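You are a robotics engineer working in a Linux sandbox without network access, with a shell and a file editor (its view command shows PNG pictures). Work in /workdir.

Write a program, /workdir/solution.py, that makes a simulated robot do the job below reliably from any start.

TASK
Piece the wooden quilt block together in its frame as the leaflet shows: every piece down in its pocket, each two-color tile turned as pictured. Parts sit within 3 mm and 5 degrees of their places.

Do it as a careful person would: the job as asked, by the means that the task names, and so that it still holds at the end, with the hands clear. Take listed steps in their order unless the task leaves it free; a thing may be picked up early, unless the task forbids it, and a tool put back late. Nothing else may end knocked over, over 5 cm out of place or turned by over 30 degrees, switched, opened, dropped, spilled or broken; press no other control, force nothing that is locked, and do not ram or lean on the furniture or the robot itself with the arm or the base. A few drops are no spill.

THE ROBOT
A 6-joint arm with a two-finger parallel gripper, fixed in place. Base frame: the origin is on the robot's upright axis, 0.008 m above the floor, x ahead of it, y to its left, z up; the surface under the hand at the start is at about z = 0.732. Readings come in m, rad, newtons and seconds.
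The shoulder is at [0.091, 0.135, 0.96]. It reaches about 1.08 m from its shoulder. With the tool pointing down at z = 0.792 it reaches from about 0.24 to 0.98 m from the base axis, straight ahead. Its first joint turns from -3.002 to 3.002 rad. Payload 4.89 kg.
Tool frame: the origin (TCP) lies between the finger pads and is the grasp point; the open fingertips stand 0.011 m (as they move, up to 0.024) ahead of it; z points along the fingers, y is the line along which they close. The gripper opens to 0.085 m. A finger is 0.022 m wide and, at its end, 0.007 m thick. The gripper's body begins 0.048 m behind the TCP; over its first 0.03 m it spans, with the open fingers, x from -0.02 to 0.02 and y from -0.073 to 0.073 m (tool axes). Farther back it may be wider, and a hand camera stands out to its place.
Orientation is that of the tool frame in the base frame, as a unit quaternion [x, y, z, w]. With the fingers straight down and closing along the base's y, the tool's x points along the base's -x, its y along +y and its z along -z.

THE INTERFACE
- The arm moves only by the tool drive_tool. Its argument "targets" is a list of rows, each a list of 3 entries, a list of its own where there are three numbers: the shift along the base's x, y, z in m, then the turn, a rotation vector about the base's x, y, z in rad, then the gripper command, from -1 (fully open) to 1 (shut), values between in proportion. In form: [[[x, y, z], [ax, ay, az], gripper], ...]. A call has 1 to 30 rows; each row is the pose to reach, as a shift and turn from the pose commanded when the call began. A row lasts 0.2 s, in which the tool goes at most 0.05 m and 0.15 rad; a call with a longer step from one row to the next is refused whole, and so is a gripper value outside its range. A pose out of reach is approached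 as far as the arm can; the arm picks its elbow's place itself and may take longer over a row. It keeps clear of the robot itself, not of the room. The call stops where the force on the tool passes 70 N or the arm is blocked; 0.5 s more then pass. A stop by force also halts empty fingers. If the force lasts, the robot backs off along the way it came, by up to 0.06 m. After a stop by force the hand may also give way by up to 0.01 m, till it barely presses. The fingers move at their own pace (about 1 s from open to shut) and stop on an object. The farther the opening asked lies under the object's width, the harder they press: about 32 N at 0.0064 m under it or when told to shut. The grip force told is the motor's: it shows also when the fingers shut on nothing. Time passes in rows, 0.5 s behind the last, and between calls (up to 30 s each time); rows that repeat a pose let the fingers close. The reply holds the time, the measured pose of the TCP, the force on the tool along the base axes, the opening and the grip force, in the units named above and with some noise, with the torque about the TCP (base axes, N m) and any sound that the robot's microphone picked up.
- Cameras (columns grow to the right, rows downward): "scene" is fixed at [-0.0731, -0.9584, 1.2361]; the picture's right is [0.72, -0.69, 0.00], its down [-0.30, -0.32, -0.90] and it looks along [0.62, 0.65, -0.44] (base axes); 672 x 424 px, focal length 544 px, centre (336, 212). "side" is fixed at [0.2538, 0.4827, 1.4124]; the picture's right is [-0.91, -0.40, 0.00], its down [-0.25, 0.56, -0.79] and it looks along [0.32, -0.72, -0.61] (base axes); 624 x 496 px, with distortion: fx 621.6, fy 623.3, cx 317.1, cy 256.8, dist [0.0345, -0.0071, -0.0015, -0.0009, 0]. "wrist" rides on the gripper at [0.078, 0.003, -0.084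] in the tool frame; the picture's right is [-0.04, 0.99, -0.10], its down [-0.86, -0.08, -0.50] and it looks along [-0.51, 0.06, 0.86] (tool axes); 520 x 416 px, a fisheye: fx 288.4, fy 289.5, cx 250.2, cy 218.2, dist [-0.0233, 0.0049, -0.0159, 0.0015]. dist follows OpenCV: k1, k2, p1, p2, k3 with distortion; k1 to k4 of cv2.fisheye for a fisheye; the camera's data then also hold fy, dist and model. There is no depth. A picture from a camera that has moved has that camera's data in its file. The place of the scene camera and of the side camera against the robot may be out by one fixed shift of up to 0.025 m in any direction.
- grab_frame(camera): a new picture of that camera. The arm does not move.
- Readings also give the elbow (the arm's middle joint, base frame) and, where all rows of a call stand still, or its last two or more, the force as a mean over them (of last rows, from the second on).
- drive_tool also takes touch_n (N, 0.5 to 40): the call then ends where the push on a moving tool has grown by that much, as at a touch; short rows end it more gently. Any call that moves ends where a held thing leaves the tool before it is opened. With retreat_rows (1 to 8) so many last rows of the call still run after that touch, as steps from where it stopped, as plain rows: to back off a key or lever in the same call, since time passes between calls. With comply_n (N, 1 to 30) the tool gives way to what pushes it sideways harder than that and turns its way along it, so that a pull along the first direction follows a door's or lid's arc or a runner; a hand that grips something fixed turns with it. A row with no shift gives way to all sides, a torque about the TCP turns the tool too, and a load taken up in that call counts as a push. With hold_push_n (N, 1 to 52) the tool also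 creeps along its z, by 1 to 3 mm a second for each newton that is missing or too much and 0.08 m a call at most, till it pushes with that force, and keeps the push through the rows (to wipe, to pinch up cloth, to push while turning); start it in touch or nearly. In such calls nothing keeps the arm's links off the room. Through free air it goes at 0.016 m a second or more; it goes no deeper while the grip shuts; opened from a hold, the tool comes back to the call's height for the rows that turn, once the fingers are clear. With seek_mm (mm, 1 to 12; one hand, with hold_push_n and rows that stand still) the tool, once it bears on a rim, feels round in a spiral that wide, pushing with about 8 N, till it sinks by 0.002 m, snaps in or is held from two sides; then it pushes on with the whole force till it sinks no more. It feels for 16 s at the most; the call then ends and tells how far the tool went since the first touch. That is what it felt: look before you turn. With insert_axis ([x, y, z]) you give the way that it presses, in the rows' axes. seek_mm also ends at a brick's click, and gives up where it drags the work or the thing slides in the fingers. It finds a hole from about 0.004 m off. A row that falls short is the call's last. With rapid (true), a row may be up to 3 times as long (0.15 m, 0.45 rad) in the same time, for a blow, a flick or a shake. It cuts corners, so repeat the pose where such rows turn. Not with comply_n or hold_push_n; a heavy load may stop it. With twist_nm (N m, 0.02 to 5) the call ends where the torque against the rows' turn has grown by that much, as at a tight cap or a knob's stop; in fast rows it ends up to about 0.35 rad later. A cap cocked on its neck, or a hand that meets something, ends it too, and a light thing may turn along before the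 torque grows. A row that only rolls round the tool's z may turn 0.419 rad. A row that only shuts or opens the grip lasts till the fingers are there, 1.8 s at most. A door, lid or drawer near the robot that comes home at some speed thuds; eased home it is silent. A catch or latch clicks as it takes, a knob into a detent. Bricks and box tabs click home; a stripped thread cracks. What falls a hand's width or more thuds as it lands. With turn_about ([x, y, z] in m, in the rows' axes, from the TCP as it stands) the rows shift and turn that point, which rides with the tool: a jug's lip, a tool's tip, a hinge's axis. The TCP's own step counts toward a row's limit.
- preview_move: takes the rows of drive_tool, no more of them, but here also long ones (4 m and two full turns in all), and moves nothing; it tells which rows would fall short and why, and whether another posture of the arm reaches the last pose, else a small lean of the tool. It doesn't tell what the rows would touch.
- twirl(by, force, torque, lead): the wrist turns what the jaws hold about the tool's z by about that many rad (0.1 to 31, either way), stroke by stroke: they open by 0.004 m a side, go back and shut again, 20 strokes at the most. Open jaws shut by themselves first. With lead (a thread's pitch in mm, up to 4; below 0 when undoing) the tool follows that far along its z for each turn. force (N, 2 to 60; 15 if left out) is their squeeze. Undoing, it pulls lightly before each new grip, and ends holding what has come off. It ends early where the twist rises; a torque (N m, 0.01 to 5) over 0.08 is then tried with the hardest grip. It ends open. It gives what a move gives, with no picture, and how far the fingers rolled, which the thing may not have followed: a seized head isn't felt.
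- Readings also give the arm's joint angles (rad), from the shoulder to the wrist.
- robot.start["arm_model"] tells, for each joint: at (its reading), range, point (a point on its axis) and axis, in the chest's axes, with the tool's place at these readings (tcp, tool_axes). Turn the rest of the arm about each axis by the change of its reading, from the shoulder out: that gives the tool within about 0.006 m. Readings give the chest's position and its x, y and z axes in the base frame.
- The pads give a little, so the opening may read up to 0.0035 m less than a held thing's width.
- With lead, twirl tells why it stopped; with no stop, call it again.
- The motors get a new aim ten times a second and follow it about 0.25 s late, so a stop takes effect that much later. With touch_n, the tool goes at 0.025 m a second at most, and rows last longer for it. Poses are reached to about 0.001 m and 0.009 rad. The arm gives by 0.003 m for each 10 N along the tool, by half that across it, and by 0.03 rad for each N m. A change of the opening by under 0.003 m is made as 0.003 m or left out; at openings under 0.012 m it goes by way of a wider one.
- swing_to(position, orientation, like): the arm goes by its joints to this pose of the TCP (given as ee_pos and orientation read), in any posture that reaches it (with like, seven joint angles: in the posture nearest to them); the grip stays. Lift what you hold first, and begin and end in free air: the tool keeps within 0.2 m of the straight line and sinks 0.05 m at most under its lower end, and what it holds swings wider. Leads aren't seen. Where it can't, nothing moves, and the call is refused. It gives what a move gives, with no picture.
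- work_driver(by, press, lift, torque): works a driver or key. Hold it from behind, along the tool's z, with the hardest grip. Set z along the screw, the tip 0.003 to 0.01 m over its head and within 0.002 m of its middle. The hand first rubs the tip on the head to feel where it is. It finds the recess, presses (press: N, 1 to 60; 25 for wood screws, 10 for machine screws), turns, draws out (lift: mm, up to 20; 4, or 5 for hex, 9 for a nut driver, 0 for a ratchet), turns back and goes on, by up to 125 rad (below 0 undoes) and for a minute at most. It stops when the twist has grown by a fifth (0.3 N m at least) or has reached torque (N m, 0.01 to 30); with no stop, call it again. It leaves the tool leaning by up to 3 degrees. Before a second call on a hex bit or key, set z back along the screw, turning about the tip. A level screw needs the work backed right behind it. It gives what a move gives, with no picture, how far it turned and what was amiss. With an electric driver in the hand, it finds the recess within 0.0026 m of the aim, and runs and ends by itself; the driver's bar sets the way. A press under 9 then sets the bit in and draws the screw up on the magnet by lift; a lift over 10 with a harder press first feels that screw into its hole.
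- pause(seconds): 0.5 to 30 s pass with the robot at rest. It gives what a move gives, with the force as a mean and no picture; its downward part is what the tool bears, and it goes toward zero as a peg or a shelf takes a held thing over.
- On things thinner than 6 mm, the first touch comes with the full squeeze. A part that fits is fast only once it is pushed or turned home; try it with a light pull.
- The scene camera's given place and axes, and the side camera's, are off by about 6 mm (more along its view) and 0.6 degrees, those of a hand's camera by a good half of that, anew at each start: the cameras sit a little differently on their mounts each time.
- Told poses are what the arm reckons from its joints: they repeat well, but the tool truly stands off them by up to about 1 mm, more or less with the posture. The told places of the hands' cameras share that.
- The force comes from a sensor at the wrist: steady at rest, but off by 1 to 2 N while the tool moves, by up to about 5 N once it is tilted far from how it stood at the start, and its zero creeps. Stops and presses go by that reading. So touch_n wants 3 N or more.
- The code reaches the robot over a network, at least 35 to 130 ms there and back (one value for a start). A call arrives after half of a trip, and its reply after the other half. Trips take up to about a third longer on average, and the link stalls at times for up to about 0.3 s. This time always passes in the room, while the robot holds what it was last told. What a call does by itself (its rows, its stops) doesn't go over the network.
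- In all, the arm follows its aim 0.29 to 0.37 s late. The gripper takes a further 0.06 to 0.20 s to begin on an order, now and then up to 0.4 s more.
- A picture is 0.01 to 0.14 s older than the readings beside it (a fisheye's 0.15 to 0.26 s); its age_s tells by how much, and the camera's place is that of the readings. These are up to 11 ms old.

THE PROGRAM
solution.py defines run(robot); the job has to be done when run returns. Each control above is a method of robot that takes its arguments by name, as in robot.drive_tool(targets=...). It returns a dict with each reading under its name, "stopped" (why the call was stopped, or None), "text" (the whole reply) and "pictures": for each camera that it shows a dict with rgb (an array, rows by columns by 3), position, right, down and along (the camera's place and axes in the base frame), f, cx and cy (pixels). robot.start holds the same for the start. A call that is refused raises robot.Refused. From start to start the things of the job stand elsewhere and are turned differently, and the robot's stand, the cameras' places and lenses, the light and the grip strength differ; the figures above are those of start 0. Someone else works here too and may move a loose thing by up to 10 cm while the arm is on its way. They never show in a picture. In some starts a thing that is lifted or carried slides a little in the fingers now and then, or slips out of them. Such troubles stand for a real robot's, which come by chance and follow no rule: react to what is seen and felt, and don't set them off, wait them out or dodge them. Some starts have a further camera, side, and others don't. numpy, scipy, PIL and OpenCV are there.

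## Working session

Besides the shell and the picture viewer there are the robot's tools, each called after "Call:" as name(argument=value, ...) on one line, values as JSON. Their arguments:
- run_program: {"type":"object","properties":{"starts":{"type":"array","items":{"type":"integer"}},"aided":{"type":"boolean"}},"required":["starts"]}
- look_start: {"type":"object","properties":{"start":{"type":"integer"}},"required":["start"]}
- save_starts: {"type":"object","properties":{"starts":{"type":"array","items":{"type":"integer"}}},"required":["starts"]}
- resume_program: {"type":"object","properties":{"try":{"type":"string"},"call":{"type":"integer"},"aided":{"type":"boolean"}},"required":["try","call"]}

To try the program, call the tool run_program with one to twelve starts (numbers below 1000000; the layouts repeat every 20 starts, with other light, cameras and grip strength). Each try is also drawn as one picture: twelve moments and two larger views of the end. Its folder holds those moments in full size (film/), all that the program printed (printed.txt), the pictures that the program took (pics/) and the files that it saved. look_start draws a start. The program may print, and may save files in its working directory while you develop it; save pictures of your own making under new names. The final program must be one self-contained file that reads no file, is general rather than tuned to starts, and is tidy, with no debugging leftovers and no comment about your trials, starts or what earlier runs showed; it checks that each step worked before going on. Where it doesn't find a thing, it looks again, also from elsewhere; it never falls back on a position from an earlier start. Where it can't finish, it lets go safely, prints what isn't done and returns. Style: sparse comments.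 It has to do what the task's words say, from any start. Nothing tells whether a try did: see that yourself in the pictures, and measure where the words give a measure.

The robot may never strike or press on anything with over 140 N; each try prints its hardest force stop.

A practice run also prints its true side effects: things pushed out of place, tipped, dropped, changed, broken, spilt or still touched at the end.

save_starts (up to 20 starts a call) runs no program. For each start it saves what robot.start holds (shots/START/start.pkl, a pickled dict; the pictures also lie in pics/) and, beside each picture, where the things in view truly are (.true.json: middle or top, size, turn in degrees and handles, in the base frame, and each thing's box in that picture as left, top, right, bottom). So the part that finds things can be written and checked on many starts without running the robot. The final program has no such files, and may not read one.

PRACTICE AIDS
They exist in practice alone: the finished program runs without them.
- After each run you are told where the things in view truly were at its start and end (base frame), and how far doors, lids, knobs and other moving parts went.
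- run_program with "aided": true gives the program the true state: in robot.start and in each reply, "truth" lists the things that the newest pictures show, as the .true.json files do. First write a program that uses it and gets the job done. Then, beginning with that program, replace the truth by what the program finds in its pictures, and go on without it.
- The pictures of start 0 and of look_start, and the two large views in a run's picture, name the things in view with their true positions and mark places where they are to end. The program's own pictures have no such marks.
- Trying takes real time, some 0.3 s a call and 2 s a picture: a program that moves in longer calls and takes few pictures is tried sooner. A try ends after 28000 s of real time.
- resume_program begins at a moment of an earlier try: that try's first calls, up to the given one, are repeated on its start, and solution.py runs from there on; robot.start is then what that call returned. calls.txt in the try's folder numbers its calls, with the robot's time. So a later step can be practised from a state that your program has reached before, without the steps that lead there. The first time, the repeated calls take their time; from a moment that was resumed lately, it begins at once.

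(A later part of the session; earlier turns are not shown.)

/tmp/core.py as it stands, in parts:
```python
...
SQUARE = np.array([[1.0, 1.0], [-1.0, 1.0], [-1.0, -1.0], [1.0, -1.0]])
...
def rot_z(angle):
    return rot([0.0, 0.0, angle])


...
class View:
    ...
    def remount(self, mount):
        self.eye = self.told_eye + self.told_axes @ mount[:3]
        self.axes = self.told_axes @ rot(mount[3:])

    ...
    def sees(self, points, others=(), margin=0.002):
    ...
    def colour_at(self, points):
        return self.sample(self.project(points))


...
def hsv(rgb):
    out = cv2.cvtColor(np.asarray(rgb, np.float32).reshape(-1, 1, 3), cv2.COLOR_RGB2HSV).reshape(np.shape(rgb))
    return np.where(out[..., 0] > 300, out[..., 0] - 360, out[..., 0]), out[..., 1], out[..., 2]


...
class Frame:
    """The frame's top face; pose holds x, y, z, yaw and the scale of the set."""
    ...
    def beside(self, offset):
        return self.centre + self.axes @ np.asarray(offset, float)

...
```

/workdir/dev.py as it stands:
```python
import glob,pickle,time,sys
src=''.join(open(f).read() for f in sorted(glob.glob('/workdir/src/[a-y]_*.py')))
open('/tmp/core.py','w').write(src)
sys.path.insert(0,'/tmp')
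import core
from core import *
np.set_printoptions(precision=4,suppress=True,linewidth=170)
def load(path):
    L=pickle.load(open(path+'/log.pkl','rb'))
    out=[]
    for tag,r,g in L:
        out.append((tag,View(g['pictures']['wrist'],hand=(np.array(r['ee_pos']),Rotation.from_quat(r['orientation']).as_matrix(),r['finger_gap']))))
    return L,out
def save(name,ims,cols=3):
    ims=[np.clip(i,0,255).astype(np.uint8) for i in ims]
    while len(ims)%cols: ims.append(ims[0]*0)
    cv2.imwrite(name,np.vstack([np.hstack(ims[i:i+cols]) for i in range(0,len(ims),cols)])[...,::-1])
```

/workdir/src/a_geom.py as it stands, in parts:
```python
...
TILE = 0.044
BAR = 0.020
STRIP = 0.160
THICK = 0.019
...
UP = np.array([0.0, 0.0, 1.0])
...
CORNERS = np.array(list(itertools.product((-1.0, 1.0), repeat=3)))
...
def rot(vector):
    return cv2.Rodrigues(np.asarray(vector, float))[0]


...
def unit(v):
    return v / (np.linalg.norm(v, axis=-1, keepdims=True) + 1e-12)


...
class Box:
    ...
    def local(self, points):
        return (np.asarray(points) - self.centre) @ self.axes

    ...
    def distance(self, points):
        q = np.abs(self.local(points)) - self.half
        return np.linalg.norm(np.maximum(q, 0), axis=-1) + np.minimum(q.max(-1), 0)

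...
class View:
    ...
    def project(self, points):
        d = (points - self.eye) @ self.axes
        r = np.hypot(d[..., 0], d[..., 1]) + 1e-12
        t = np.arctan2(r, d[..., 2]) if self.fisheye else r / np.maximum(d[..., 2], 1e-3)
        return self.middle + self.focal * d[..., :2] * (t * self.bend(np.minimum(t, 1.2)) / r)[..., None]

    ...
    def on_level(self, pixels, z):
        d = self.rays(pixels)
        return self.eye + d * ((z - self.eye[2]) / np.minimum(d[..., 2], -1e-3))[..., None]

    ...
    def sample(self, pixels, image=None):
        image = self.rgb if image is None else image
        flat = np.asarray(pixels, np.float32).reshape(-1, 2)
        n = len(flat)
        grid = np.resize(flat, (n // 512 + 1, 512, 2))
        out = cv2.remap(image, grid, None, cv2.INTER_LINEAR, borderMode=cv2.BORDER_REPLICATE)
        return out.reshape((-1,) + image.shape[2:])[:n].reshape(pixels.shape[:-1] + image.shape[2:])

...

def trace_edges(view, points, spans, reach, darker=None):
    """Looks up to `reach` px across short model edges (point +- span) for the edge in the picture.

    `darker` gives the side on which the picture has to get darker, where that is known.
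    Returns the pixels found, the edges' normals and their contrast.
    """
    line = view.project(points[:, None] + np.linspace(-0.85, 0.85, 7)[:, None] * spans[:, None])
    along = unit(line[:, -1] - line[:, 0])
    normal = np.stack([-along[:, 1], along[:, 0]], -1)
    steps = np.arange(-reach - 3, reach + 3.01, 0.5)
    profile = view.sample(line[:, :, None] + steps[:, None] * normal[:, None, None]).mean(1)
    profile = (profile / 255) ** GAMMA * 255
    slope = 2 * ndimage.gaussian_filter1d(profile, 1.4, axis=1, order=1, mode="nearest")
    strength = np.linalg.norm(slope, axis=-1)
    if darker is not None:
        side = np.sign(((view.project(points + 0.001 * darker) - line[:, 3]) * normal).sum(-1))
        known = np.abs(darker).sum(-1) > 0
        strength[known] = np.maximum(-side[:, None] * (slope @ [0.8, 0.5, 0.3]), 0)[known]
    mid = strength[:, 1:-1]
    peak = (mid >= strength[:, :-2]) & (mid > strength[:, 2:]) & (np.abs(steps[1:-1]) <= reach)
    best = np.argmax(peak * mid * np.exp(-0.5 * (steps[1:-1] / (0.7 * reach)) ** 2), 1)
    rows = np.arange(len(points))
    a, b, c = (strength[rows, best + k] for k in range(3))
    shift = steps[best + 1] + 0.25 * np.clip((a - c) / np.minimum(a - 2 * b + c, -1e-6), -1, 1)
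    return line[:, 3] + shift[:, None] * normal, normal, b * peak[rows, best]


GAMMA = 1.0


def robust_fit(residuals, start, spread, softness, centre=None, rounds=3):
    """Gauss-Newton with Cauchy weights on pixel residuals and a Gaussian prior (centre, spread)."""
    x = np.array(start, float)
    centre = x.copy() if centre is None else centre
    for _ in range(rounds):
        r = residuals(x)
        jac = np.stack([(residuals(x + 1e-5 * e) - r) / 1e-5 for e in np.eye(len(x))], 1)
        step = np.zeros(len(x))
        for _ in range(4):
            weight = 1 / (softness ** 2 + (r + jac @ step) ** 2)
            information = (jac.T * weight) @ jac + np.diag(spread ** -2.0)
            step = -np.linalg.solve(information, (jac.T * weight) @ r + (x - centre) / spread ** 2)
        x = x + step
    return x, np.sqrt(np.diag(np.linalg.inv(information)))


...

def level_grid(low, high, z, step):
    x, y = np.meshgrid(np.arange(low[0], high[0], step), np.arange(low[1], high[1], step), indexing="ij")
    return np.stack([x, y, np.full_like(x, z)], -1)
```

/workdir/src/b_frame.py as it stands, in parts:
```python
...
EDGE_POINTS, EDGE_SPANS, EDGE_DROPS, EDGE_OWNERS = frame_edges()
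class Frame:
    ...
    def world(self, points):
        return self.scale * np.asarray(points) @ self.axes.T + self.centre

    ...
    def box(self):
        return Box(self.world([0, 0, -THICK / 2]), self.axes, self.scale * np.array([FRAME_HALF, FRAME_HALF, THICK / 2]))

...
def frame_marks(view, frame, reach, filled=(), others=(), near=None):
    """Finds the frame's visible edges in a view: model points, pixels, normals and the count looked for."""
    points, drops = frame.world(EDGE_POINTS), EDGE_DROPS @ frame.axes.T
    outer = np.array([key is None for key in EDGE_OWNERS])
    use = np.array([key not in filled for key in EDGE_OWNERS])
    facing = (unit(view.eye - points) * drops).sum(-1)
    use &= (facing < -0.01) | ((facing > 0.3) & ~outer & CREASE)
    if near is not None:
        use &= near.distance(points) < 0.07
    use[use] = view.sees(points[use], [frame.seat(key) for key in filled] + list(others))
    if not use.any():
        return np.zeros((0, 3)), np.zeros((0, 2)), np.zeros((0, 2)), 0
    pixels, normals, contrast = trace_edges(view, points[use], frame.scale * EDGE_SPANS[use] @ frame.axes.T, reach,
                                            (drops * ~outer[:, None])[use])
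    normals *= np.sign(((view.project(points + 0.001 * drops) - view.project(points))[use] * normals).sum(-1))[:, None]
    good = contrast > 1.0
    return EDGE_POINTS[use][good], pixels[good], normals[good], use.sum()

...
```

View /tmp/a.png

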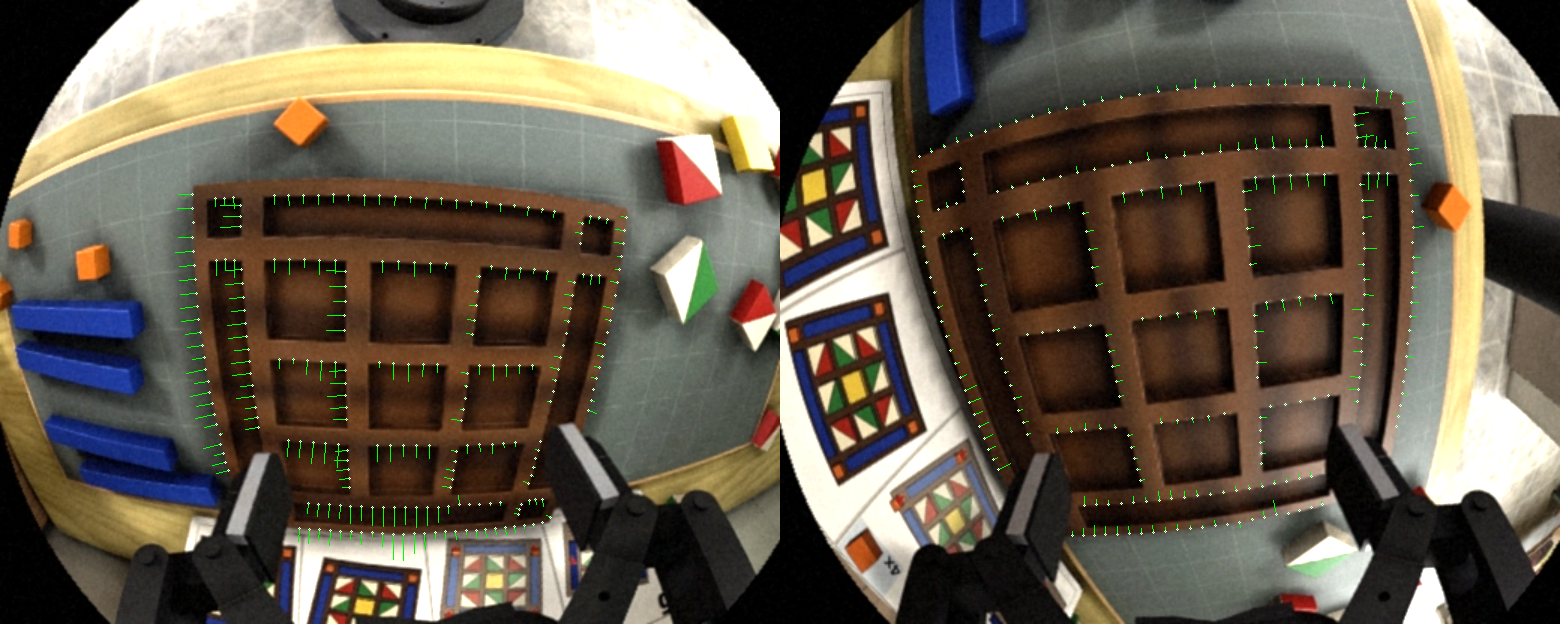

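```bash
cd /workdir; cat > t5.py <<'E'
from dev import *
res=pickle.load(open('/tmp/cal.pkl','rb'))
for s in (22,3,5,12,16,19):
    L,V=load(f'runs/004_start{s}')
    pose,m=res[s];fr=Frame(pose)
    v=V[12][1]; h,sa,va=hsv(v.rgb); w=np.median(v.rgb[(sa<.3)&(va>np.percentile(va,88))],0); g=w.mean()/w
    D={}
    th=L[0][1]['truth'][1:]+[dict(name='rag',centre=fr.beside([-.02,.53,.03])),dict(name='table',centre=fr.beside([.15,.5,-.035])),dict(name='frame',centre=fr.beside([.029,.029,-.009])),dict(name='mat',centre=fr.beside([-.1,.14,-.028]))]
    for t in th:
        for tag,v in V:
            if tag!='sv': continue
            v.remount(m)
            P=np.array(t['centre'])+[0,0,.009]
            if 'cream' in t['name']:
                Q=P+np.c_[SQUARE*.011,np.zeros(4)]@rot_z(np.radians(t['yaw'])).T
                if not v.sees(Q).all(): continue
                c=v.colour_at(Q)*g; H=np.array(hsv(c)).T
                D.setdefault(t['name'][:3],[]).append(H[H[:,1].argmax()]);D.setdefault('cream',[]).append(H[c.min(1).argmax()])
            elif v.sees(P[None]).all(): D.setdefault(t['name'][:3],[]).append(np.array(hsv(v.colour_at(P[None])*g)).T[0])
    print(s,'white',w)
    print('   '+' | '.join('%s h%.0f..%.0f s%.2f..%.2f v%.0f..%.0f'%(k,*np.percentile(np.array(a),[3,97],axis=0).T.ravel()) for k,a in sorted(D.items())))
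E
python t5.py
```

```text
22 white [162. 147. 136.]
   blu h227..228 s0.73..0.79 v98..111 | cream h48..131 s0.03..0.14 v107..192 | fra h16..19 s0.51..0.56 v45..52 | gre h116..124 s0.50..0.67 v45..104 | mat h160..166 s0.08..0.10 v70..77 | ora h24..26 s0.73..0.88 v150..184 | rag h46..48 s0.70..0.73 v57..67 | red h-3..-2 s0.63..0.81 v98..134 | tab h47..47 s0.83..0.83 v47..47 | yel h45..46 s0.70..0.75 v95..110
3 white [137. 131. 120.]
   blu h227..229 s0.79..0.86 v78..97 | cream h38..81 s0.04..0.16 v97..169 | fra h23..28 s0.45..0.62 v39..52 | gre h120..126 s0.58..0.71 v41..82 | mat h44..197 s0.09..0.20 v45..54 | ora h25..27 s0.61..0.85 v126..150 | rag h42..43 s0.63..0.68 v81..99 | red h1..4 s0.67..0.88 v57..116 | tab h46..46 s0.46..0.46 v72..72 | yel h53..54 s0.60..0.64 v166..173
5 white [128. 131. 117.]
   blu h227..231 s0.77..0.83 v92..114 | cream h48..158 s0.04..0.16 v87..197 | fra h10..20 s0.32..0.53 v56..69 | gre h126..135 s0.46..0.68 v41..113 | mat h33..203 s0.10..0.52 v19..53 | ora h19..20 s0.67..0.78 v123..170 | rag h38..41 s0.59..0.60 v123..159 | red h8..12 s0.80..0.96 v81..119 | tab h40..41 s0.58..0.67 v59..67 | yel h54..55 s0.62..0.66 v167..172
12 white [173. 164. 142.]
   blu h226..228 s0.72..0.79 v84..102 | cream h50..126 s0.02..0.14 v121..173 | fra h24..26 s0.49..0.65 v51..66 | gre h122..130 s0.48..0.61 v43..93 | mat h32..172 s0.07..0.30 v38..49 | ora h20..21 s0.64..0.79 v140..160 | rag h38..41 s0.71..0.79 v55..92 | red h6..7 s0.77..0.89 v87..117 | tab h45..45 s0.46..0.47 v74..76 | yel h49..49 s0.69..0.71 v115..120
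16 white [155. 143. 133.]
   blu h228..231 s0.74..0.83 v75..111 | cream h47..78 s0.03..0.14 v119..158 | fra h20..22 s0.45..0.58 v38..50 | gre h124..141 s0.54..0.66 v52..83 | mat h23..160 s0.12..0.44 v11..20 | ora h25..27 s0.75..0.79 v128..156 | rag h43..44 s0.54..0.78 v48..109 | red h8..11 s0.78..0.97 v81..102 | tab h17..17 s0.23..0.23 v101..101 | yel h52..54 s0.70..0.75 v118..134
19 white [168. 161. 152.]
   blu h223..225 s0.82..0.89 v77..98 | cream h44..79 s0.06..0.15 v118..181 | fra h16..24 s0.52..0.56 v38..48 | gre h113..117 s0.67..0.73 v47..58 | mat h166..171 s0.12..0.13 v42..49 | ora h18..20 s0.77..0.85 v130..153 | rag h40..40 s0.79..0.79 v50..50 | red h-5..-3 s0.73..0.85 v82..120 | tab h38..40 s0.39..0.41 v90..96 | yel h47..48 s0.70..0.72 v129..154
```

```bash
cd /workdir; python - <<'E'
s=open('src/a_geom.py').read()
s=s.replace("    profile = (profile / 255) ** GAMMA * 255\n","").replace("GAMMA = 1.0\n\n\n","")
a=s.index('def trace_edges');b=s.index('def robust_fit')
s=s[:a]+'''def trace_edges(view, points, spans, outward, reach, darker=None, inside=None):
    """Looks up to `reach` px across short model edges (point +- span) for the edge in the picture.

    `darker` marks edges at which the picture has to darken outward; `inside` gives the colour expected
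    on each edge's inner side. Returns the pixels found, the outward normals and the contrasts.
    """
    line = view.project(points[:, None] + np.linspace(-0.85, 0.85, 7)[:, None] * spans[:, None])
    along = unit(line[:, -1] - line[:, 0])
    normal = np.stack([-along[:, 1], along[:, 0]], -1)
    normal[((view.project(points + 0.001 * outward) - line[:, 3]) * normal).sum(-1) < 0] *= -1
    steps = np.arange(-reach - 3, reach + 3.01, 0.5)
    profile = view.sample(line[:, :, None] + steps[:, None] * normal[:, None, None]).mean(1)
    slope = 2 * ndimage.gaussian_filter1d(profile, 1.4, axis=1, order=1, mode="nearest")
    strength = np.linalg.norm(slope, axis=-1)
    if darker is not None:
        strength[darker] = np.maximum(-slope[darker] @ [0.8, 0.5, 0.3], 0)
    mid = strength[:, 1:-1]
    peak = (mid >= strength[:, :-2]) & (mid > strength[:, 2:]) & (np.abs(steps[1:-1]) <= reach)
    merit = peak * mid * np.exp(-0.5 * (steps[1:-1] / (0.7 * reach)) ** 2)
    if inside is not None:
        unlike = np.linalg.norm(np.roll(profile, 4, 1) - inside[:, None], axis=-1)
        unlike /= 0.3 * np.linalg.norm(inside, axis=-1, keepdims=True) + 5
        merit /= 1 + unlike[:, 1:-1] ** 2
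    best, rows = np.argmax(merit, 1), np.arange(len(points))
    a, b, c = (strength[rows, best + k] for k in range(3))
    shift = steps[best + 1] + 0.25 * np.clip((a - c) / np.minimum(a - 2 * b + c, -1e-6), -1, 1)
    return line[:, 3] + shift[:, None] * normal, normal, b * peak[rows, best]


'''+s[b:]
s=s.replace('''def level_grid''','''def ramp(x, zero, one):
    return np.clip((x - zero) / (one - zero), 0, 1)


def level_grid''')
open('src/a_geom.py','w').write(s)
s=open('src/b_frame.py').read()
a=s.index('    pixels, normals, contrast = trace');b=s.index('    good = contrast')
s=s[:a]+'''    spans = frame.scale * EDGE_SPANS[use] @ frame.axes.T
    pixels, normals, contrast = trace_edges(view, points[use], spans, drops[use], reach, darker=~outer[use])
'''+s[b:]
open('src/b_frame.py','w').write(s)
E
cat > src/c_piece.py <<'E'
WHITE = 160.0
HUES = {"red": (-25, 14), "green": (90, 165), "yellow": (40, 68), "blue": (205, 255), "orange": (14, 33)}
LEAST_CHROMA = {"red": 25, "green": 13, "yellow": 40, "blue": 25, "orange": 45}
OUTLINES = {"blue": (STRIP, BAR), "orange": (BAR, BAR)}
CREAM_GAIN = {"red": 1.3, "green": 1.7}


class Piece(Box):
    """A piece, named by its colour. A two-colour tile is coloured where x + y > 0 in its own axes."""

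    def __init__(self, kind, centre, axes, scale, quality=0.0):
        super().__init__(centre, axes, scale * np.array([*OUTLINES.get(kind, (TILE, TILE)), THICK]) / 2)
        self.kind, self.scale, self.quality = kind, scale, quality

    def posed(self, centre, axes):
        return Piece(self.kind, centre, axes, self.scale, self.quality)

    def nudged(self, x):
        return self.posed(self.centre + self.axes @ x[:3], self.axes @ rot(x[3:]))

    def tilt(self):
        return np.arccos(np.clip(self.axes[2, 2], -1, 1))

    def top_points(self, count=6):
        g = np.linspace(-0.72, 0.72, count)
        return np.array([(x, y, 1.0) for x in g for y in g if self.kind not in CREAM_GAIN or abs(x + y) > 0.2])


def piece_edges(piece, view):
    """Stretches of the piece's edges that face the camera: middles, half spans, outward ways, creases."""
    eye, half, basis = piece.local(view.eye), piece.half, np.eye(3)
    pixel = np.linalg.norm(eye) / view.focal[0]
    lines = []
    for k, (sa, sb) in itertools.product(range(3), SQUARE):
        a, b = (k + 1) % 3, (k + 2) % 3
        middle = sa * half[a] * basis[a] + sb * half[b] * basis[b]
        sight = unit((eye - middle) * (1 - basis[k]))
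        width_a, width_b = 2 * half[b] * sa * sight[a] / pixel, 2 * half[a] * sb * sight[b] / pixel
        if max(width_a, width_b) > 3.5 and not 0.3 < min(width_a, width_b) < 3.5:
            outward = sb * basis[b] if width_a > width_b else sa * basis[a]
            lines.append((middle, basis[k], half[k], outward, min(width_a, width_b) > 1))
    if piece.kind in CREAM_GAIN:
        lines.append((np.sign(eye[2]) * half * UP, unit(np.array([1.0, -1.0, 0.0])), 1.2 * half[0],
                      unit(np.array([1.0, 1.0, 0.0])), False))
    rows = []
    for middle, along, length, outward, crease in lines:
        length -= 0.0015
        count = max(2, int(round(length / max(0.0022, 3 * pixel))))
        rows += [(middle + t * length * along, along * length / count, outward, crease)
                 for t in (2 * np.arange(count) + 1) / count - 1]
    return [np.array(column) for column in zip(*rows)]


def piece_marks(view, piece, reach, others=()):
    """Finds the piece's visible edges: model points, pixels, weighted normals and the count looked for."""
    points, spans, outward, crease = piece_edges(piece, view)
    use = view.sees(piece.world(points), others, 0.001)
    if not use.any():
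        return np.zeros((0, 3)), np.zeros((0, 2)), np.zeros((0, 2)), 0
    points, spans, outward, crease = points[use], spans[use], outward[use], crease[use]
    inside = view.colour_at(piece.world(points - 0.007 * outward))
    pixels, normals, contrast = trace_edges(view, piece.world(points), spans @ piece.axes.T, outward @ piece.axes.T,
                                            reach, inside=inside)
    good = contrast > np.where(crease, 1.5, 2.5)
    return points[good], pixels[good], (normals * np.where(crease, 0.5, 1)[:, None])[good], np.sum(good | ~crease)


def piece_errors(view, piece, marks):
    points, pixels, normals, _ = marks
    return ((view.project(piece.world(points)) - pixels) * normals).sum(-1)


def colour_share(view, piece, others=()):
    """The share of the piece's upper face that shows the right colours; None where it is hidden."""
    spots = piece.top_points()
    use = view.sees(piece.world(spots * piece.half), others, 0.001)
    if use.mean() < 0.35:
        return None
    hue, saturation, value = hsv(view.colour_at(piece.world(spots * piece.half))[use])
    low, high = HUES[piece.kind]
    right = (hue > low - 4) & (hue < high + 4) & (saturation > 0.25)
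    right &= saturation * value > 0.7 * LEAST_CHROMA[piece.kind]
    if piece.kind in CREAM_GAIN:
        right = np.where(spots[use, 0] + spots[use, 1] > 0, right, (saturation < 0.3) & (value > 0.25 * WHITE))
    return right.mean()


def fit_piece(views, piece, spread, reaches, others=()):
    """Fits the piece's pose to its edges; its quality tells how well edges and colours then agree."""
    def residuals(x):
        moved = piece.nudged(x)
        return np.concatenate([piece_errors(view, moved, m) for view, m in zip(views, marks)])

    x = np.zeros(6)
    for reach in reaches:
        marks = [piece_marks(view, piece.nudged(x), reach, others) for view in views]
        if sum(len(m[0]) for m in marks) < 6:
            return Piece(piece.kind, piece.centre, piece.axes, piece.scale)
        x, _ = robust_fit(residuals, x, np.array(spread), 0.2 * reach, np.zeros(6), 2)
    fitted = piece.nudged(x)
    fitted.quality = min(np.sum(np.abs(piece_errors(view, fitted, m)) < 0.8) / max(m[3], 1)
                         * (colour_share(view, fitted, others) or 0) for view, m in zip(views, marks))
    return fitted


def chroma_map(rgb, kind):
    hue, saturation, value = hsv(rgb)
    low, high = HUES[kind]
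    return saturation * value * ramp(hue, low - 3, low + 1) * ramp(hue, high + 3, high - 1) * ramp(saturation, 0.3, 0.45)


def match_piece(view, kind, seed, chroma, scale, taken):
    """Best flat pose for a piece around the point `seed` on its top, by matching its silhouette."""
    step = 0.002 if kind == "blue" else 0.0015
    model = Piece(kind, seed - UP * scale * THICK / 2, np.eye(3), scale)
    size = np.linalg.norm(model.half[:2])
    radius, slack = int((size + 0.028) / step), int(size / step)
    extent = (radius + slack) * step
    pixels = view.project(level_grid(seed - extent, seed + extent + step / 2, seed[2], step))
    flat, free = view.sample(pixels), 1 - view.sample(pixels, taken)
    layers = [ramp(chroma_map(flat, kind) / chroma, *((0.4, 0.7) if kind in ("yellow", "orange") else (0.15, 0.4)))]
    parts = [CORNERS]
    if kind in CREAM_GAIN:
        cream = CREAM_GAIN[kind] * flat[radius + slack, radius + slack].max()
        layers.append(ramp(flat.min(-1) / cream, 0.42, 0.7) * ramp(hsv(flat)[1], 0.38, 0.25))
        parts = [CORNERS[side * CORNERS[:, :2].sum(1) >= 0] for side in (1, -1)]
    turns = {"blue": (180, 2.5), "yellow": (90, 6), "orange": (90, 9)}.get(kind, (360, 6))
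    best = (-np.inf, None)
    for yaw in np.radians(np.arange(0, *turns)):
        model.axes = rot_z(yaw)
        masks = [np.zeros((2 * radius + 1,) * 2, np.float32) for _ in parts]
        for top_only, k in itertools.product((False, True), range(len(parts))):
            corners = parts[k][parts[k][:, 2] > 0] if top_only else parts[k]
            sight = model.world(corners * model.half) - view.eye
            spots = view.eye + sight * (seed[2] - view.eye[2]) / sight[:, 2:]
            outline = cv2.convexHull(np.int32(8 * ((spots - seed)[:, 1::-1] / step + radius)))
            for m, mask in enumerate(masks):
                cv2.fillConvexPoly(mask, outline, float(m == k), shift=3)
        score = 0
        for layer, mask in zip(layers, masks):
            ring = cv2.dilate(mask, np.ones((7, 7))) - mask
            kernel = mask / (mask.sum() + 1) - 0.7 * ring / (ring.sum() + 1)
            score = score + cv2.matchTemplate(np.float32(layer * free), kernel, cv2.TM_CCORR) / len(parts)
        i, j = np.unravel_index(np.argmax(score), score.shape)
        if score[i, j] > best[0]:
            best = (score[i, j], model.posed(model.centre + step * np.array([i - slack, j - slack, 0]), model.axes))
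    return best


def settle_piece(view, guess):
    """Fits a loose piece in one view: lying flat, unless a tilt explains its edges clearly better."""
    flat = fit_piece([view], guess, (0.01, 0.01, 0.006, 1e-4, 1e-4, 0.2), (6, 4, 3, 2))
    if flat.quality > 0.93:
        return flat
    tilted = fit_piece([view], guess, (0.01, 0.01, 0.006, 0.15, 0.15, 0.2), (8, 6, 4, 3, 2, 2))
    return tilted if tilted.quality > flat.quality + 0.08 else flat


def silhouette(view, box):
    mask = np.zeros(view.rgb.shape[:2], np.float32)
    for x in np.linspace(-0.8, 0.8, 5):
        outline = view.project(box.world((CORNERS * [0.2, 1, 1] + [x, 0, 0]) * box.half))
        cv2.fillConvexPoly(mask, cv2.convexHull(np.int32(outline.round())), 1.0)
    return mask


def find_pieces(view, frame, kinds, known=(), screens=()):
    """Loose pieces of these kinds in a view, apart from the `known` ones and what lies behind `screens`."""
    smooth = cv2.GaussianBlur(view.rgb, (0, 0), 1.0)
    rows, columns = smooth.shape[:2]
    coarse = np.stack(np.meshgrid(np.arange(1.5, columns, 4), np.arange(1.5, rows, 4)), -1)
    ground = view.on_level(coarse, frame.top)
    usable = view.sees(ground, screens) & (np.linalg.norm((ground - view.eye)[..., :2], axis=-1)
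                                           < 1.25 * (view.eye[2] - frame.top))
    usable = cv2.resize(np.float32(usable), (columns, rows))
    found = []
    for kind in kinds:
        taken = sum((silhouette(view, box) for box in known), np.zeros((rows, columns), np.float32)).clip(0, 1)
        core = int(view.focal[0] * (0.016 if kind == "yellow" else 0.007) / (view.eye[2] - frame.top))
        chroma = chroma_map(smooth, kind) * usable * (1 - cv2.dilate(taken, np.ones((5, 5))))
        seeds = cv2.erode(chroma, cv2.getStructuringElement(cv2.MORPH_ELLIPSE, (core | 1,) * 2))
        for _ in range(12):
            _, strength, _, pixel = cv2.minMaxLoc(seeds)
            if strength < LEAST_CHROMA[kind]:
                break
            over_frame = frame.box().distance(view.on_level(pixel, frame.top + THICK) - THICK * UP) < 0.01
            matches = [match_piece(view, kind, view.on_level(pixel, frame.top + lift), strength, frame.scale, taken)
                       for lift in ((0, 0.016, 0.03) if over_frame else (0,))]
            fits = [settle_piece(view, guess) for score, guess in matches if score > 0.4]
            piece = max(fits, key=lambda p: p.quality, default=None)
            cv2.circle(seeds, pixel, 2 * core, 0.0, -1)
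            if piece and piece.quality > 0.5 and -0.03 < piece.centre[2] - frame.top < 0.04:
                shape = silhouette(view, piece)
                if (shape * taken).sum() < 0.4 * shape.sum():
                    taken = np.maximum(taken, shape)
                    seeds *= 1 - cv2.dilate(shape, np.ones((5, 5)))
                    piece.quality *= view.sees(piece.corners(), screens).mean() ** 0.5
                    found.append(piece)
    return found


E
cat >> dev.py <<'E'
def draw(v,boxes,k=1.0,gain=1.2,labels=True):
    im=cv2.resize(np.clip(v.rgb*gain,0,255),None,fx=k,fy=k,interpolation=cv2.INTER_CUBIC).clip(0,255).astype(np.uint8)
    for p in boxes:
        for i,j in itertools.combinations(range(8),2):
            if np.abs(CORNERS[i]-CORNERS[j]).sum()==2:
                L=v.project(p.world((CORNERS[i]+np.linspace(0,1,9)[:,None]*(CORNERS[j]-CORNERS[i]))*p.half))
                cv2.polylines(im,[np.int32(((L+.5)*k-.5)*16)],False,(255,0,255) if CORNERS[i][2]+CORNERS[j][2]==2 else (0,200,200),1,cv2.LINE_AA,4)
        if hasattr(p,'quality') and labels:
            c=v.project(p.world(p.half*[.6,.6,1]))*k; cv2.putText(im,'%s%.2f'%(p.kind[0],p.quality),tuple(np.int32(c)),0,.4,(255,255,255))
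    return im
E
cat > t6.py <<'E'
from dev import *
res=pickle.load(open('/tmp/cal.pkl','rb'))
ims=[]
for s in (22,3,5,12,16,19):
    L,V=load(f'runs/004_start{s}')
    pose,m=res[s];fr=Frame(pose)
    v=V[12][1]; h,sa,va=hsv(v.rgb); w=np.median(v.rgb[(sa<.3)&(va>np.percentile(va,88))],0); g=np.float32(160/w)
    th=L[0][1]['truth'][1:]; best={}; extra=[]; t0=time.time(); bad=[]
    for n,(tag,v) in enumerate(V):
        if tag not in('sv','over'): continue
        v.remount(m); v.rgb=v.rgb*g
        ps=find_pieces(v,fr,HUES,screens=[Box(fr.beside([.2,0,.1]),fr.axes@rot([0,.35,0]),[.005,.17,.16])])
        if n in(3,14) and s in (22,12,16): ims.append(draw(v,ps))
        for p in ps:
            d=[np.linalg.norm(p.centre-t['centre']) if t['name'].startswith(p.kind) else 1 for t in th];i=int(np.argmin(d))
            if d[i]<.03:
                e=(round(p.quality,2),round(d[i]*1000,1),round(abs(np.degrees(p.tilt())-th[i]['tilt'])))
                best.setdefault(i,[]).append(e)
                if e[1]>5 or e[2]>5: bad.append((p.kind,*e))
            else: extra.append((p.kind[0],*(p.centre-[0,0,fr.top]).round(3).tolist(),round(p.quality,2)))
    f=lambda x:str(x).replace('np.float64','').replace('(','').replace('),',';').replace(')','')
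    print(s,'%.1fs'%(time.time()-t0),'missing',[th[i]['name'] for i in range(15) if i not in best],'\n best',' | '.join(th[i]['name'][0]+' %.2f %.1f %d'%max(b) for i,b in sorted(best.items())),'\n bad',f(bad),'\n extra',f(extra))
save('/tmp/a.png',ims[0::2]+ims[1::2])
E
python t6.py
```

```text
22 10.2s missing [] 
 best y 1.00 1.0 1 | g 1.00 1.3 0 | r 0.96 0.7 0 | b 1.00 3.0 0 | o 1.00 7.3 0 | g 0.98 3.0 0 | r 0.97 2.0 0 | b 1.00 11.3 0 | o 1.00 4.0 0 | g 0.97 3.7 0 | r 0.98 2.0 0 | b 0.97 2.7 0 | o 1.00 1.7 0 | g 0.96 1.4 0 | r 0.97 1.2 2 
 bad ['blue', 0.95; 6.7; 0; 'orange', 0.94; 5.6; 0; 'red', 0.96; 5.4; 0; 'yellow', 0.93; 2.1; 10; 'blue', 1.0; 11.3; 0; 'orange', 1.0; 7.3; 0; 'blue', 0.93; 6.7; 0; 'blue', 1.0; 2.7; 10; 'orange', 0.9; 7.5; 6; 'blue', 0.94; 6.5; 0] 
 extra ['y', 0.328, -0.329, -0.006, 0.55; 'b', 0.598, -0.332, -0.012, 0.85; 'y', 0.312, 0.23, -0.011, 0.39; 'y', 0.646, 0.164, 0.002, 0.55; 'y', 0.584, 0.341, -0.018, 0.51; 'y', 0.65, 0.245, -0.011, 0.51; 'y', 0.413, 0.494, -0.007, 0.52; 'y', 0.451, 0.395, -0.002, 0.74; 'y', 0.455, 0.475, -0.002, 0.59; 'y', 0.312, 0.222, -0.008, 0.56; 'y', 0.316, 0.169, -0.019, 0.46; 'y', 0.358, 0.42, -0.012, 0.52; 'o', 0.409, 0.389, -0.003, 0.61; 'o', 0.388, 0.409, -0.003, 0.64; 'y', 0.651, 0.257, -0.006, 0.56; 'y', 0.578, 0.335, -0.003, 0.62; 'y', 0.648, 0.168, 0.003, 0.7; 'y', 0.683, 0.417, -0.011, 0.44; 'y', 0.563, -0.548, 0.0, 0.68; 'y', 0.321, -0.218, -0.006, 0.39; 'y', 0.662, -0.387, -0.003, 0.47; 'y', 0.463, -0.5, -0.02, 0.62; 'y', 0.42, -0.488, 0.002, 0.75; 'y', 0.505, -0.487, 0.001, 0.72; 'y', 0.511, -0.552, -0.003, 0.79; 'b', 0.601, -0.328, -0.017, 0.68; 'o', 0.502, -0.537, -0.016, 0.88; 'y', 0.507, -0.491, -0.007, 0.75; 'y', 0.562, -0.57, -0.006, 0.56; 'y', 0.326, -0.309, -0.01, 0.38; 'y', 0.507, -0.565, 0.004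, 0.82; 'y', 0.596, -0.489, -0.003, 0.73; 'y', 0.557, -0.49, -0.008, 0.67; 'y', 0.39, -0.494, -0.006, 0.73; 'y', 0.665, -0.423, -0.006, 0.77; 'b', 0.6, -0.325, -0.016, 0.87; 'o', 0.504, -0.538, -0.021, 0.94; 'o', 0.586, -0.628, -0.002, 0.71; 'o', 0.561, -0.63, -0.007, 0.59; 'o', 0.54, -0.632, -0.005, 0.62; 'o', 0.522, -0.632, -0.008, 0.6; 'y', 0.567, -0.559, -0.0, 0.62; 'y', 0.669, -0.561, -0.005, 0.53; 'y', 0.488, -0.489, 0.006, 0.63; 'y', 0.585, -0.488, 0.002, 0.72; 'y', 0.727, -0.479, -0.009, 0.56; 'y', 0.641, -0.49, -0.012, 0.63; 'y', 0.533, -0.493, -0.01, 0.61; 'y', 0.446, -0.492, -0.001, 0.67; 'y', 0.663, -0.443, -0.002, 0.57; 'y', 0.527, -0.573, -0.017, 0.71; 'b', 0.596, -0.331, -0.012, 1.0; 'o', 0.501, -0.536, -0.013, 0.8; 'o', 0.616, -0.63, -0.01, 0.53; 'o', 0.588, -0.629, -0.01, 0.8; 'o', 0.568, -0.627, -0.006, 0.58; 'o', 0.644, -0.628, -0.008, 0.69; 'o', 0.517, -0.629, -0.007, 0.54; 'o', 0.501, -0.631, -0.009, 0.62]
3 9.5s missing [] 
 best y 0.94 2.4 1 | g 1.00 1.7 0 | r 1.00 5.1 0 | b 1.00 2.1 0 | o 1.00 3.9 0 | g 0.97 2.9 0 | r 1.00 3.0 0 | b 1.00 1.8 0 | o 1.00 4.1 9 | g 0.97 1.8 0 | r 0.95 1.6 1 | b 1.00 7.9 0 | o 1.00 6.3 11 | g 1.00 2.0 0 | r 1.00 4.3 0 
 bad ['blue', 0.97; 6.2; 0; 'orange', 1.0; 4.1; 9; 'orange', 0.81; 5.1; 0; 'red', 1.0; 5.1; 0; 'red', 0.88; 1.4; 9; 'yellow', 0.93; 3.4; 15; 'blue', 0.99; 1.3; 6; 'blue', 1.0; 7.9; 0; 'orange', 1.0; 6.3; 11] 
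 extra ['b', 0.725, -0.382, -0.01, 0.7; 'o', 0.542, -0.509, -0.014, 0.94; 'y', 0.613, 0.343, -0.013, 0.62; 'y', 0.666, 0.341, -0.009, 0.72; 'y', 0.571, 0.292, -0.012, 0.6; 'y', 0.59, 0.412, -0.009, 0.76; 'y', 0.631, 0.393, -0.011, 0.63; 'y', 0.615, 0.337, -0.006, 0.69; 'y', 0.667, 0.355, -0.003, 0.61; 'y', 0.66, 0.515, -0.008, 0.61; 'y', 0.612, 0.49, -0.009, 0.57; 'y', 0.715, 0.49, -0.015, 0.69; 'y', 0.554, 0.335, -0.006, 0.67; 'y', 0.706, 0.316, -0.009, 0.6; 'y', 0.669, 0.275, -0.004, 0.82; 'y', 0.636, 0.421, -0.011, 0.54; 'y', 0.615, 0.337, -0.012, 0.7; 'y', 0.692, 0.414, -0.023, 0.62; 'y', 0.667, 0.343, -0.009, 0.6; 'y', 0.565, 0.402, -0.008, 0.76; 'y', 0.724, 0.273, -0.011, 0.59; 'y', 0.673, 0.275, -0.006, 0.56; 'y', 0.822, 0.253, 0.002, 0.59; 'y', 0.811, 0.095, -0.012, 0.62; 'y', 0.569, -0.548, -0.017, 0.81; 'y', 0.611, -0.543, -0.005, 0.59; 'y', 0.627, -0.613, -0.01, 0.62; 'y', 0.665, -0.549, -0.011, 0.65; 'y', 0.726, -0.555, -0.016, 0.62; 'y', 0.523, -0.611, -0.008, 0.87; 'y', 0.674, -0.609, -0.005, 0.62; 'y', 0.779, -0.387, -0.013, 0.66; 'y', 0.781, -0.434, -0.018, 0.73; 'b', 0.724, -0.382, -0.01, 0.72; 'o', 0.541, -0.509, -0.016, 0.94; 'y', 0.606, -0.543, 0.003, 0.64; 'y', 0.557, -0.544, -0.003, 0.61; 'y', 0.583, -0.593, -0.014, 0.55; 'y', 0.704, -0.629, -0.005, 0.48; 'y', 0.62, -0.632, -0.018, 0.65; 'y', 0.665, -0.547, -0.015, 0.62; 'y', 0.655, -0.596, -0.004, 0.63; 'y', 0.537, -0.62, -0.005, 0.76; 'y', 0.708, -0.578, -0.008, 0.69; 'y', 0.766, -0.589, -0.011, 0.58; 'b', 0.728, -0.376, -0.017, 0.93; 'o', 0.539, -0.504, -0.013, 0.93; 'o', 0.613, -0.685, -0.013, 0.79; 'o', 0.587, -0.686, -0.01, 0.8; 'o', 0.588, -0.717, -0.011, 0.56; 'o', 0.568, -0.688, -0.009, 0.75; 'y', 0.61, -0.541, 0.006, 0.63; 'y', 0.665, -0.625, -0.012, 0.64; 'y', 0.62, -0.617, -0.005, 0.65;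 'y', 0.653, -0.542, 0.012, 0.67; 'y', 0.564, -0.544, -0.011, 0.84; 'y', 0.709, -0.551, -0.01, 0.69; 'y', 0.763, -0.558, -0.014, 0.67; 'y', 0.733, -0.607, -0.013, 0.56; 'y', 0.575, -0.613, -0.003, 0.65; 'y', 0.528, -0.615, -0.008, 0.65; 'y', 0.832, -0.632, -0.009, 0.53; 'y', 0.773, -0.511, -0.008, 0.64; 'b', 0.724, -0.383, -0.013, 0.95; 'o', 0.538, -0.506, -0.015, 1.0; 'o', 0.597, -0.678, -0.007, 0.8; 'o', 0.751, -0.693, -0.011, 0.56]
5 9.7s missing [] 
 best y 1.00 4.0 0 | g 0.94 3.6 0 | r 1.00 2.5 0 | b 0.98 0.5 0 | o 1.00 8.0 0 | g 1.00 3.3 0 | r 1.00 1.2 0 | b 1.00 1.1 0 | o 1.00 7.6 0 | g 0.94 1.1 0 | r 0.98 2.8 0 | b 0.99 3.7 5 | o 0.95 5.9 0 | g 1.00 7.6 4 | r 0.98 0.6 0 
 bad ['green', 0.97; 7.0; 1; 'yellow', 0.96; 5.4; 0; 'blue', 0.71; 11.7; 0; 'blue', 0.97; 6.8; 0; 'blue', 0.71; 12.5; 0; 'orange', 0.78; 7.5; 0; 'orange', 0.89; 5.7; 0; 'yellow', 1.0; 0.6; 8; 'green', 0.89; 0.6; 6; 'green', 1.0; 7.6; 4; 'green', 0.78; 3.6; 9; 'orange', 1.0; 5.3; 0; 'orange', 0.93; 9.0; 0; 'orange', 0.94; 8.8; 0; 'blue', 0.92; 9.6; 0; 'blue', 0.92; 6.7; 0; 'blue', 0.95; 8.2; 0; 'orange', 1.0; 7.6; 0; 'orange', 0.95; 5.9; 0; 'orange', 0.96; 6.6; 0; 'orange', 1.0; 8.0; 0] 
 extra ['b', 0.703, -0.54, -0.015, 0.97; 'y', 0.61, 0.208, -0.01, 0.56; 'y', 0.634, 0.275, -0.009, 0.76; 'y', 0.595, 0.295, 0.003, 0.68; 'y', 0.641, 0.28, -0.003, 0.54; 'y', 0.691, 0.328, -0.006, 0.45; 'y', 0.658, 0.224, -0.013, 0.68; 'y', 0.631, 0.349, 0.001, 0.56; 'y', 0.57, 0.347, -0.002, 0.7; 'y', 0.512, 0.288, -0.004, 0.51; 'y', 0.598, 0.306, -0.015, 0.71; 'y', 0.547, 0.301, -0.01, 0.61; 'y', 0.609, 0.199, 0.003, 0.63; 'y', 0.617, 0.259, -0.007, 0.58; 'o', 0.574, 0.22, -0.021, 0.56; 'b', 0.7, -0.535, -0.012, 0.93; 'o', 0.444, -0.611, -0.016, 0.92; 'b', 0.705, -0.54, -0.02, 0.71; 'o', 0.444, -0.61, -0.012, 0.87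; 'o', 0.665, -0.823, -0.007, 0.56; 'o', 0.698, -0.831, -0.008, 0.61; 'o', 0.64, -0.823, -0.011, 0.65; 'o', 0.62, -0.843, -0.011, 0.76; 'o', 0.651, -0.856, -0.007, 0.67; 'o', 0.591, -0.822, -0.012, 0.61; 'o', 0.634, -0.883, -0.012, 0.72; 'o', 0.733, -0.834, -0.011, 0.83; 'b', 0.7, -0.536, -0.014, 0.92; 'o', 0.689, -0.828, -0.011, 0.65; 'o', 0.713, -0.82, -0.009, 0.8; 'o', 0.626, -0.816, -0.011, 0.83; 'o', 0.658, -0.827, -0.015, 0.53; 'o', 0.597, -0.817, -0.011, 0.69]
12 6.1s missing [] 
 best y 0.97 1.6 0 | g 1.00 1.4 0 | r 0.98 1.1 0 | b 1.00 1.9 5 | o 1.00 4.9 0 | g 0.95 1.4 0 | r 0.98 1.4 0 | b 1.00 11.8 0 | o 1.00 4.8 0 | g 1.00 3.4 1 | r 0.97 3.1 0 | b 0.99 9.7 0 | o 1.00 4.0 3 | g 1.00 0.7 0 | r 0.94 2.8 0 
 bad ['red', 0.91; 5.3; 0; 'blue', 0.97; 6.2; 0; 'blue', 0.91; 6.8; 0; 'orange', 0.94; 9.1; 0; 'blue', 0.99; 9.7; 0; 'blue', 1.0; 11.8; 0] 
 extra ['b', 0.728, -0.552, -0.013, 1.0; 'y', 0.642, 0.237, -0.007, 0.59; 'y', 0.613, 0.308, -0.013, 0.56; 'y', 0.658, 0.278, 0.0, 0.56; 'y', 0.629, 0.203, -0.017, 0.65; 'y', 0.72, 0.329, -0.017, 0.61; 'y', 0.658, 0.357, -0.003, 0.62; 'y', 0.589, 0.255, -0.011, 0.52; 'y', 0.679, 0.223, -0.014, 0.61; 'y', 0.63, 0.222, -0.003, 0.52; 'y', 0.63, 0.292, -0.012, 0.68; 'y', 0.698, 0.259, -0.016, 0.63; 'b', 0.728, -0.549, -0.014, 0.97; 'o', 0.616, -0.681, -0.017, 0.86; 'b', 0.731, -0.543, -0.019, 0.85; 'o', 0.615, -0.681, -0.019, 0.94; 'b', 0.726, -0.55, -0.013, 0.91; 'o', 0.616, -0.682, -0.02, 0.9]
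16 7.2s missing [] 
 best y 1.00 0.9 0 | r 0.98 0.7 0 | g 1.00 0.7 5 | b 0.88 23.2 2 | o 0.93 6.2 0 | r 1.00 0.7 0 | g 1.00 3.7 0 | b 0.99 4.2 0 | o 1.00 5.2 0 | r 1.00 2.4 0 | g 0.97 4.5 0 | b 0.99 9.6 0 | o 1.00 6.1 0 | r 1.00 3.1 0 | g 0.97 2.2 1 
 bad ['blue', 0.88; 23.2; 2; 'blue', 0.94; 7.3; 0; 'blue', 0.94; 6.6; 0; 'orange', 0.85; 6.2; 12; 'green', 0.84; 16.2; 13; 'blue', 0.71; 4.1; 8; 'blue', 0.95; 5.1; 0; 'orange', 1.0; 5.2; 0; 'orange', 0.93; 6.2; 0; 'orange', 1.0; 6.1; 0; 'blue', 0.99; 9.6; 0] 
 extra ['b', 0.578, -0.539, -0.012, 0.95; 'y', 0.479, 0.218, -0.004, 0.68; 'y', 0.539, 0.226, -0.018, 0.77; 'y', 0.461, 0.289, 0.006, 0.62; 'y', 0.525, 0.297, -0.007, 0.64; 'y', 0.556, 0.254, -0.016, 0.78; 'y', 0.571, 0.341, 0.0, 0.59; 'y', 0.494, 0.356, -0.006, 0.67; 'y', 0.483, 0.221, -0.005, 0.6; 'y', 0.49, 0.216, 0.001, 0.68; 'y', 0.504, 0.292, -0.017, 0.61; 'y', 0.537, 0.219, -0.01, 0.59; 'b', 0.576, -0.537, -0.01, 0.97; 'o', 0.339, -0.599, -0.015, 0.89; 'b', 0.581, -0.538, -0.018, 0.7; 'o', 0.34, -0.596, -0.007, 0.87; 'b', 0.576, -0.538, -0.011, 1.0]
19 6.5s missing [] 
 best y 1.00 3.8 0 | g 0.62 4.2 0 | r 1.00 3.2 0 | b 1.00 3.0 0 | o 1.00 5.8 0 | g 0.65 3.1 13 | r 1.00 4.2 0 | b 1.00 10.3 0 | o 1.00 9.5 0 | g 0.97 4.2 0 | r 0.97 2.9 0 | b 0.97 4.9 0 | o 1.00 5.9 0 | g 0.97 4.0 1 | r 1.00 3.8 0 
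 bad ['red', 0.98; 6.0; 0; 'red', 0.75; 5.7; 0; 'yellow', 0.95; 6.4; 0; 'blue', 0.95; 5.1; 0; 'blue', 0.91; 6.7; 0; 'orange', 1.0; 5.8; 0; 'orange', 1.0; 9.5; 0; 'green', 0.65; 3.1; 13; 'blue', 0.95; 8.5; 0; 'blue', 0.94; 11.5; 0; 'blue', 0.97; 1.6; 6; 'blue', 1.0; 10.3; 0; 'orange', 1.0; 5.4; 0; 'orange', 1.0; 5.9; 0; 'orange', 1.0; 8.2; 0; 'orange', 1.0; 8.7; 0] 
 extra ['b', 0.651, -0.454, -0.014, 0.71; 'y', 0.446, 0.28, -0.006, 0.68; 'y', 0.462, 0.345, -0.008, 0.64; 'y', 0.402, 0.345, 0.0, 0.59; 'y', 0.451, 0.282, -0.014, 0.59; 'y', 0.469, 0.324, 0.001, 0.66; 'y', 0.452, 0.447, -0.006, 0.58; 'y', 0.502, 0.291, -0.012, 0.7; 'y', 0.411, 0.405, -0.004, 0.57; 'y', 0.5, 0.409, -0.012, 0.58; 'y', 0.455, 0.389, -0.011, 0.7; 'b', 0.655, -0.45, -0.019, 0.71; 'o', 0.51, -0.553, -0.009, 1.0; 'b', 0.647, -0.451, -0.011, 1.0; 'o', 0.511, -0.555, -0.016, 1.0; 'b', 0.648, -0.45, -0.012, 0.95; 'o', 0.51, -0.555, -0.011, 0.94]
```

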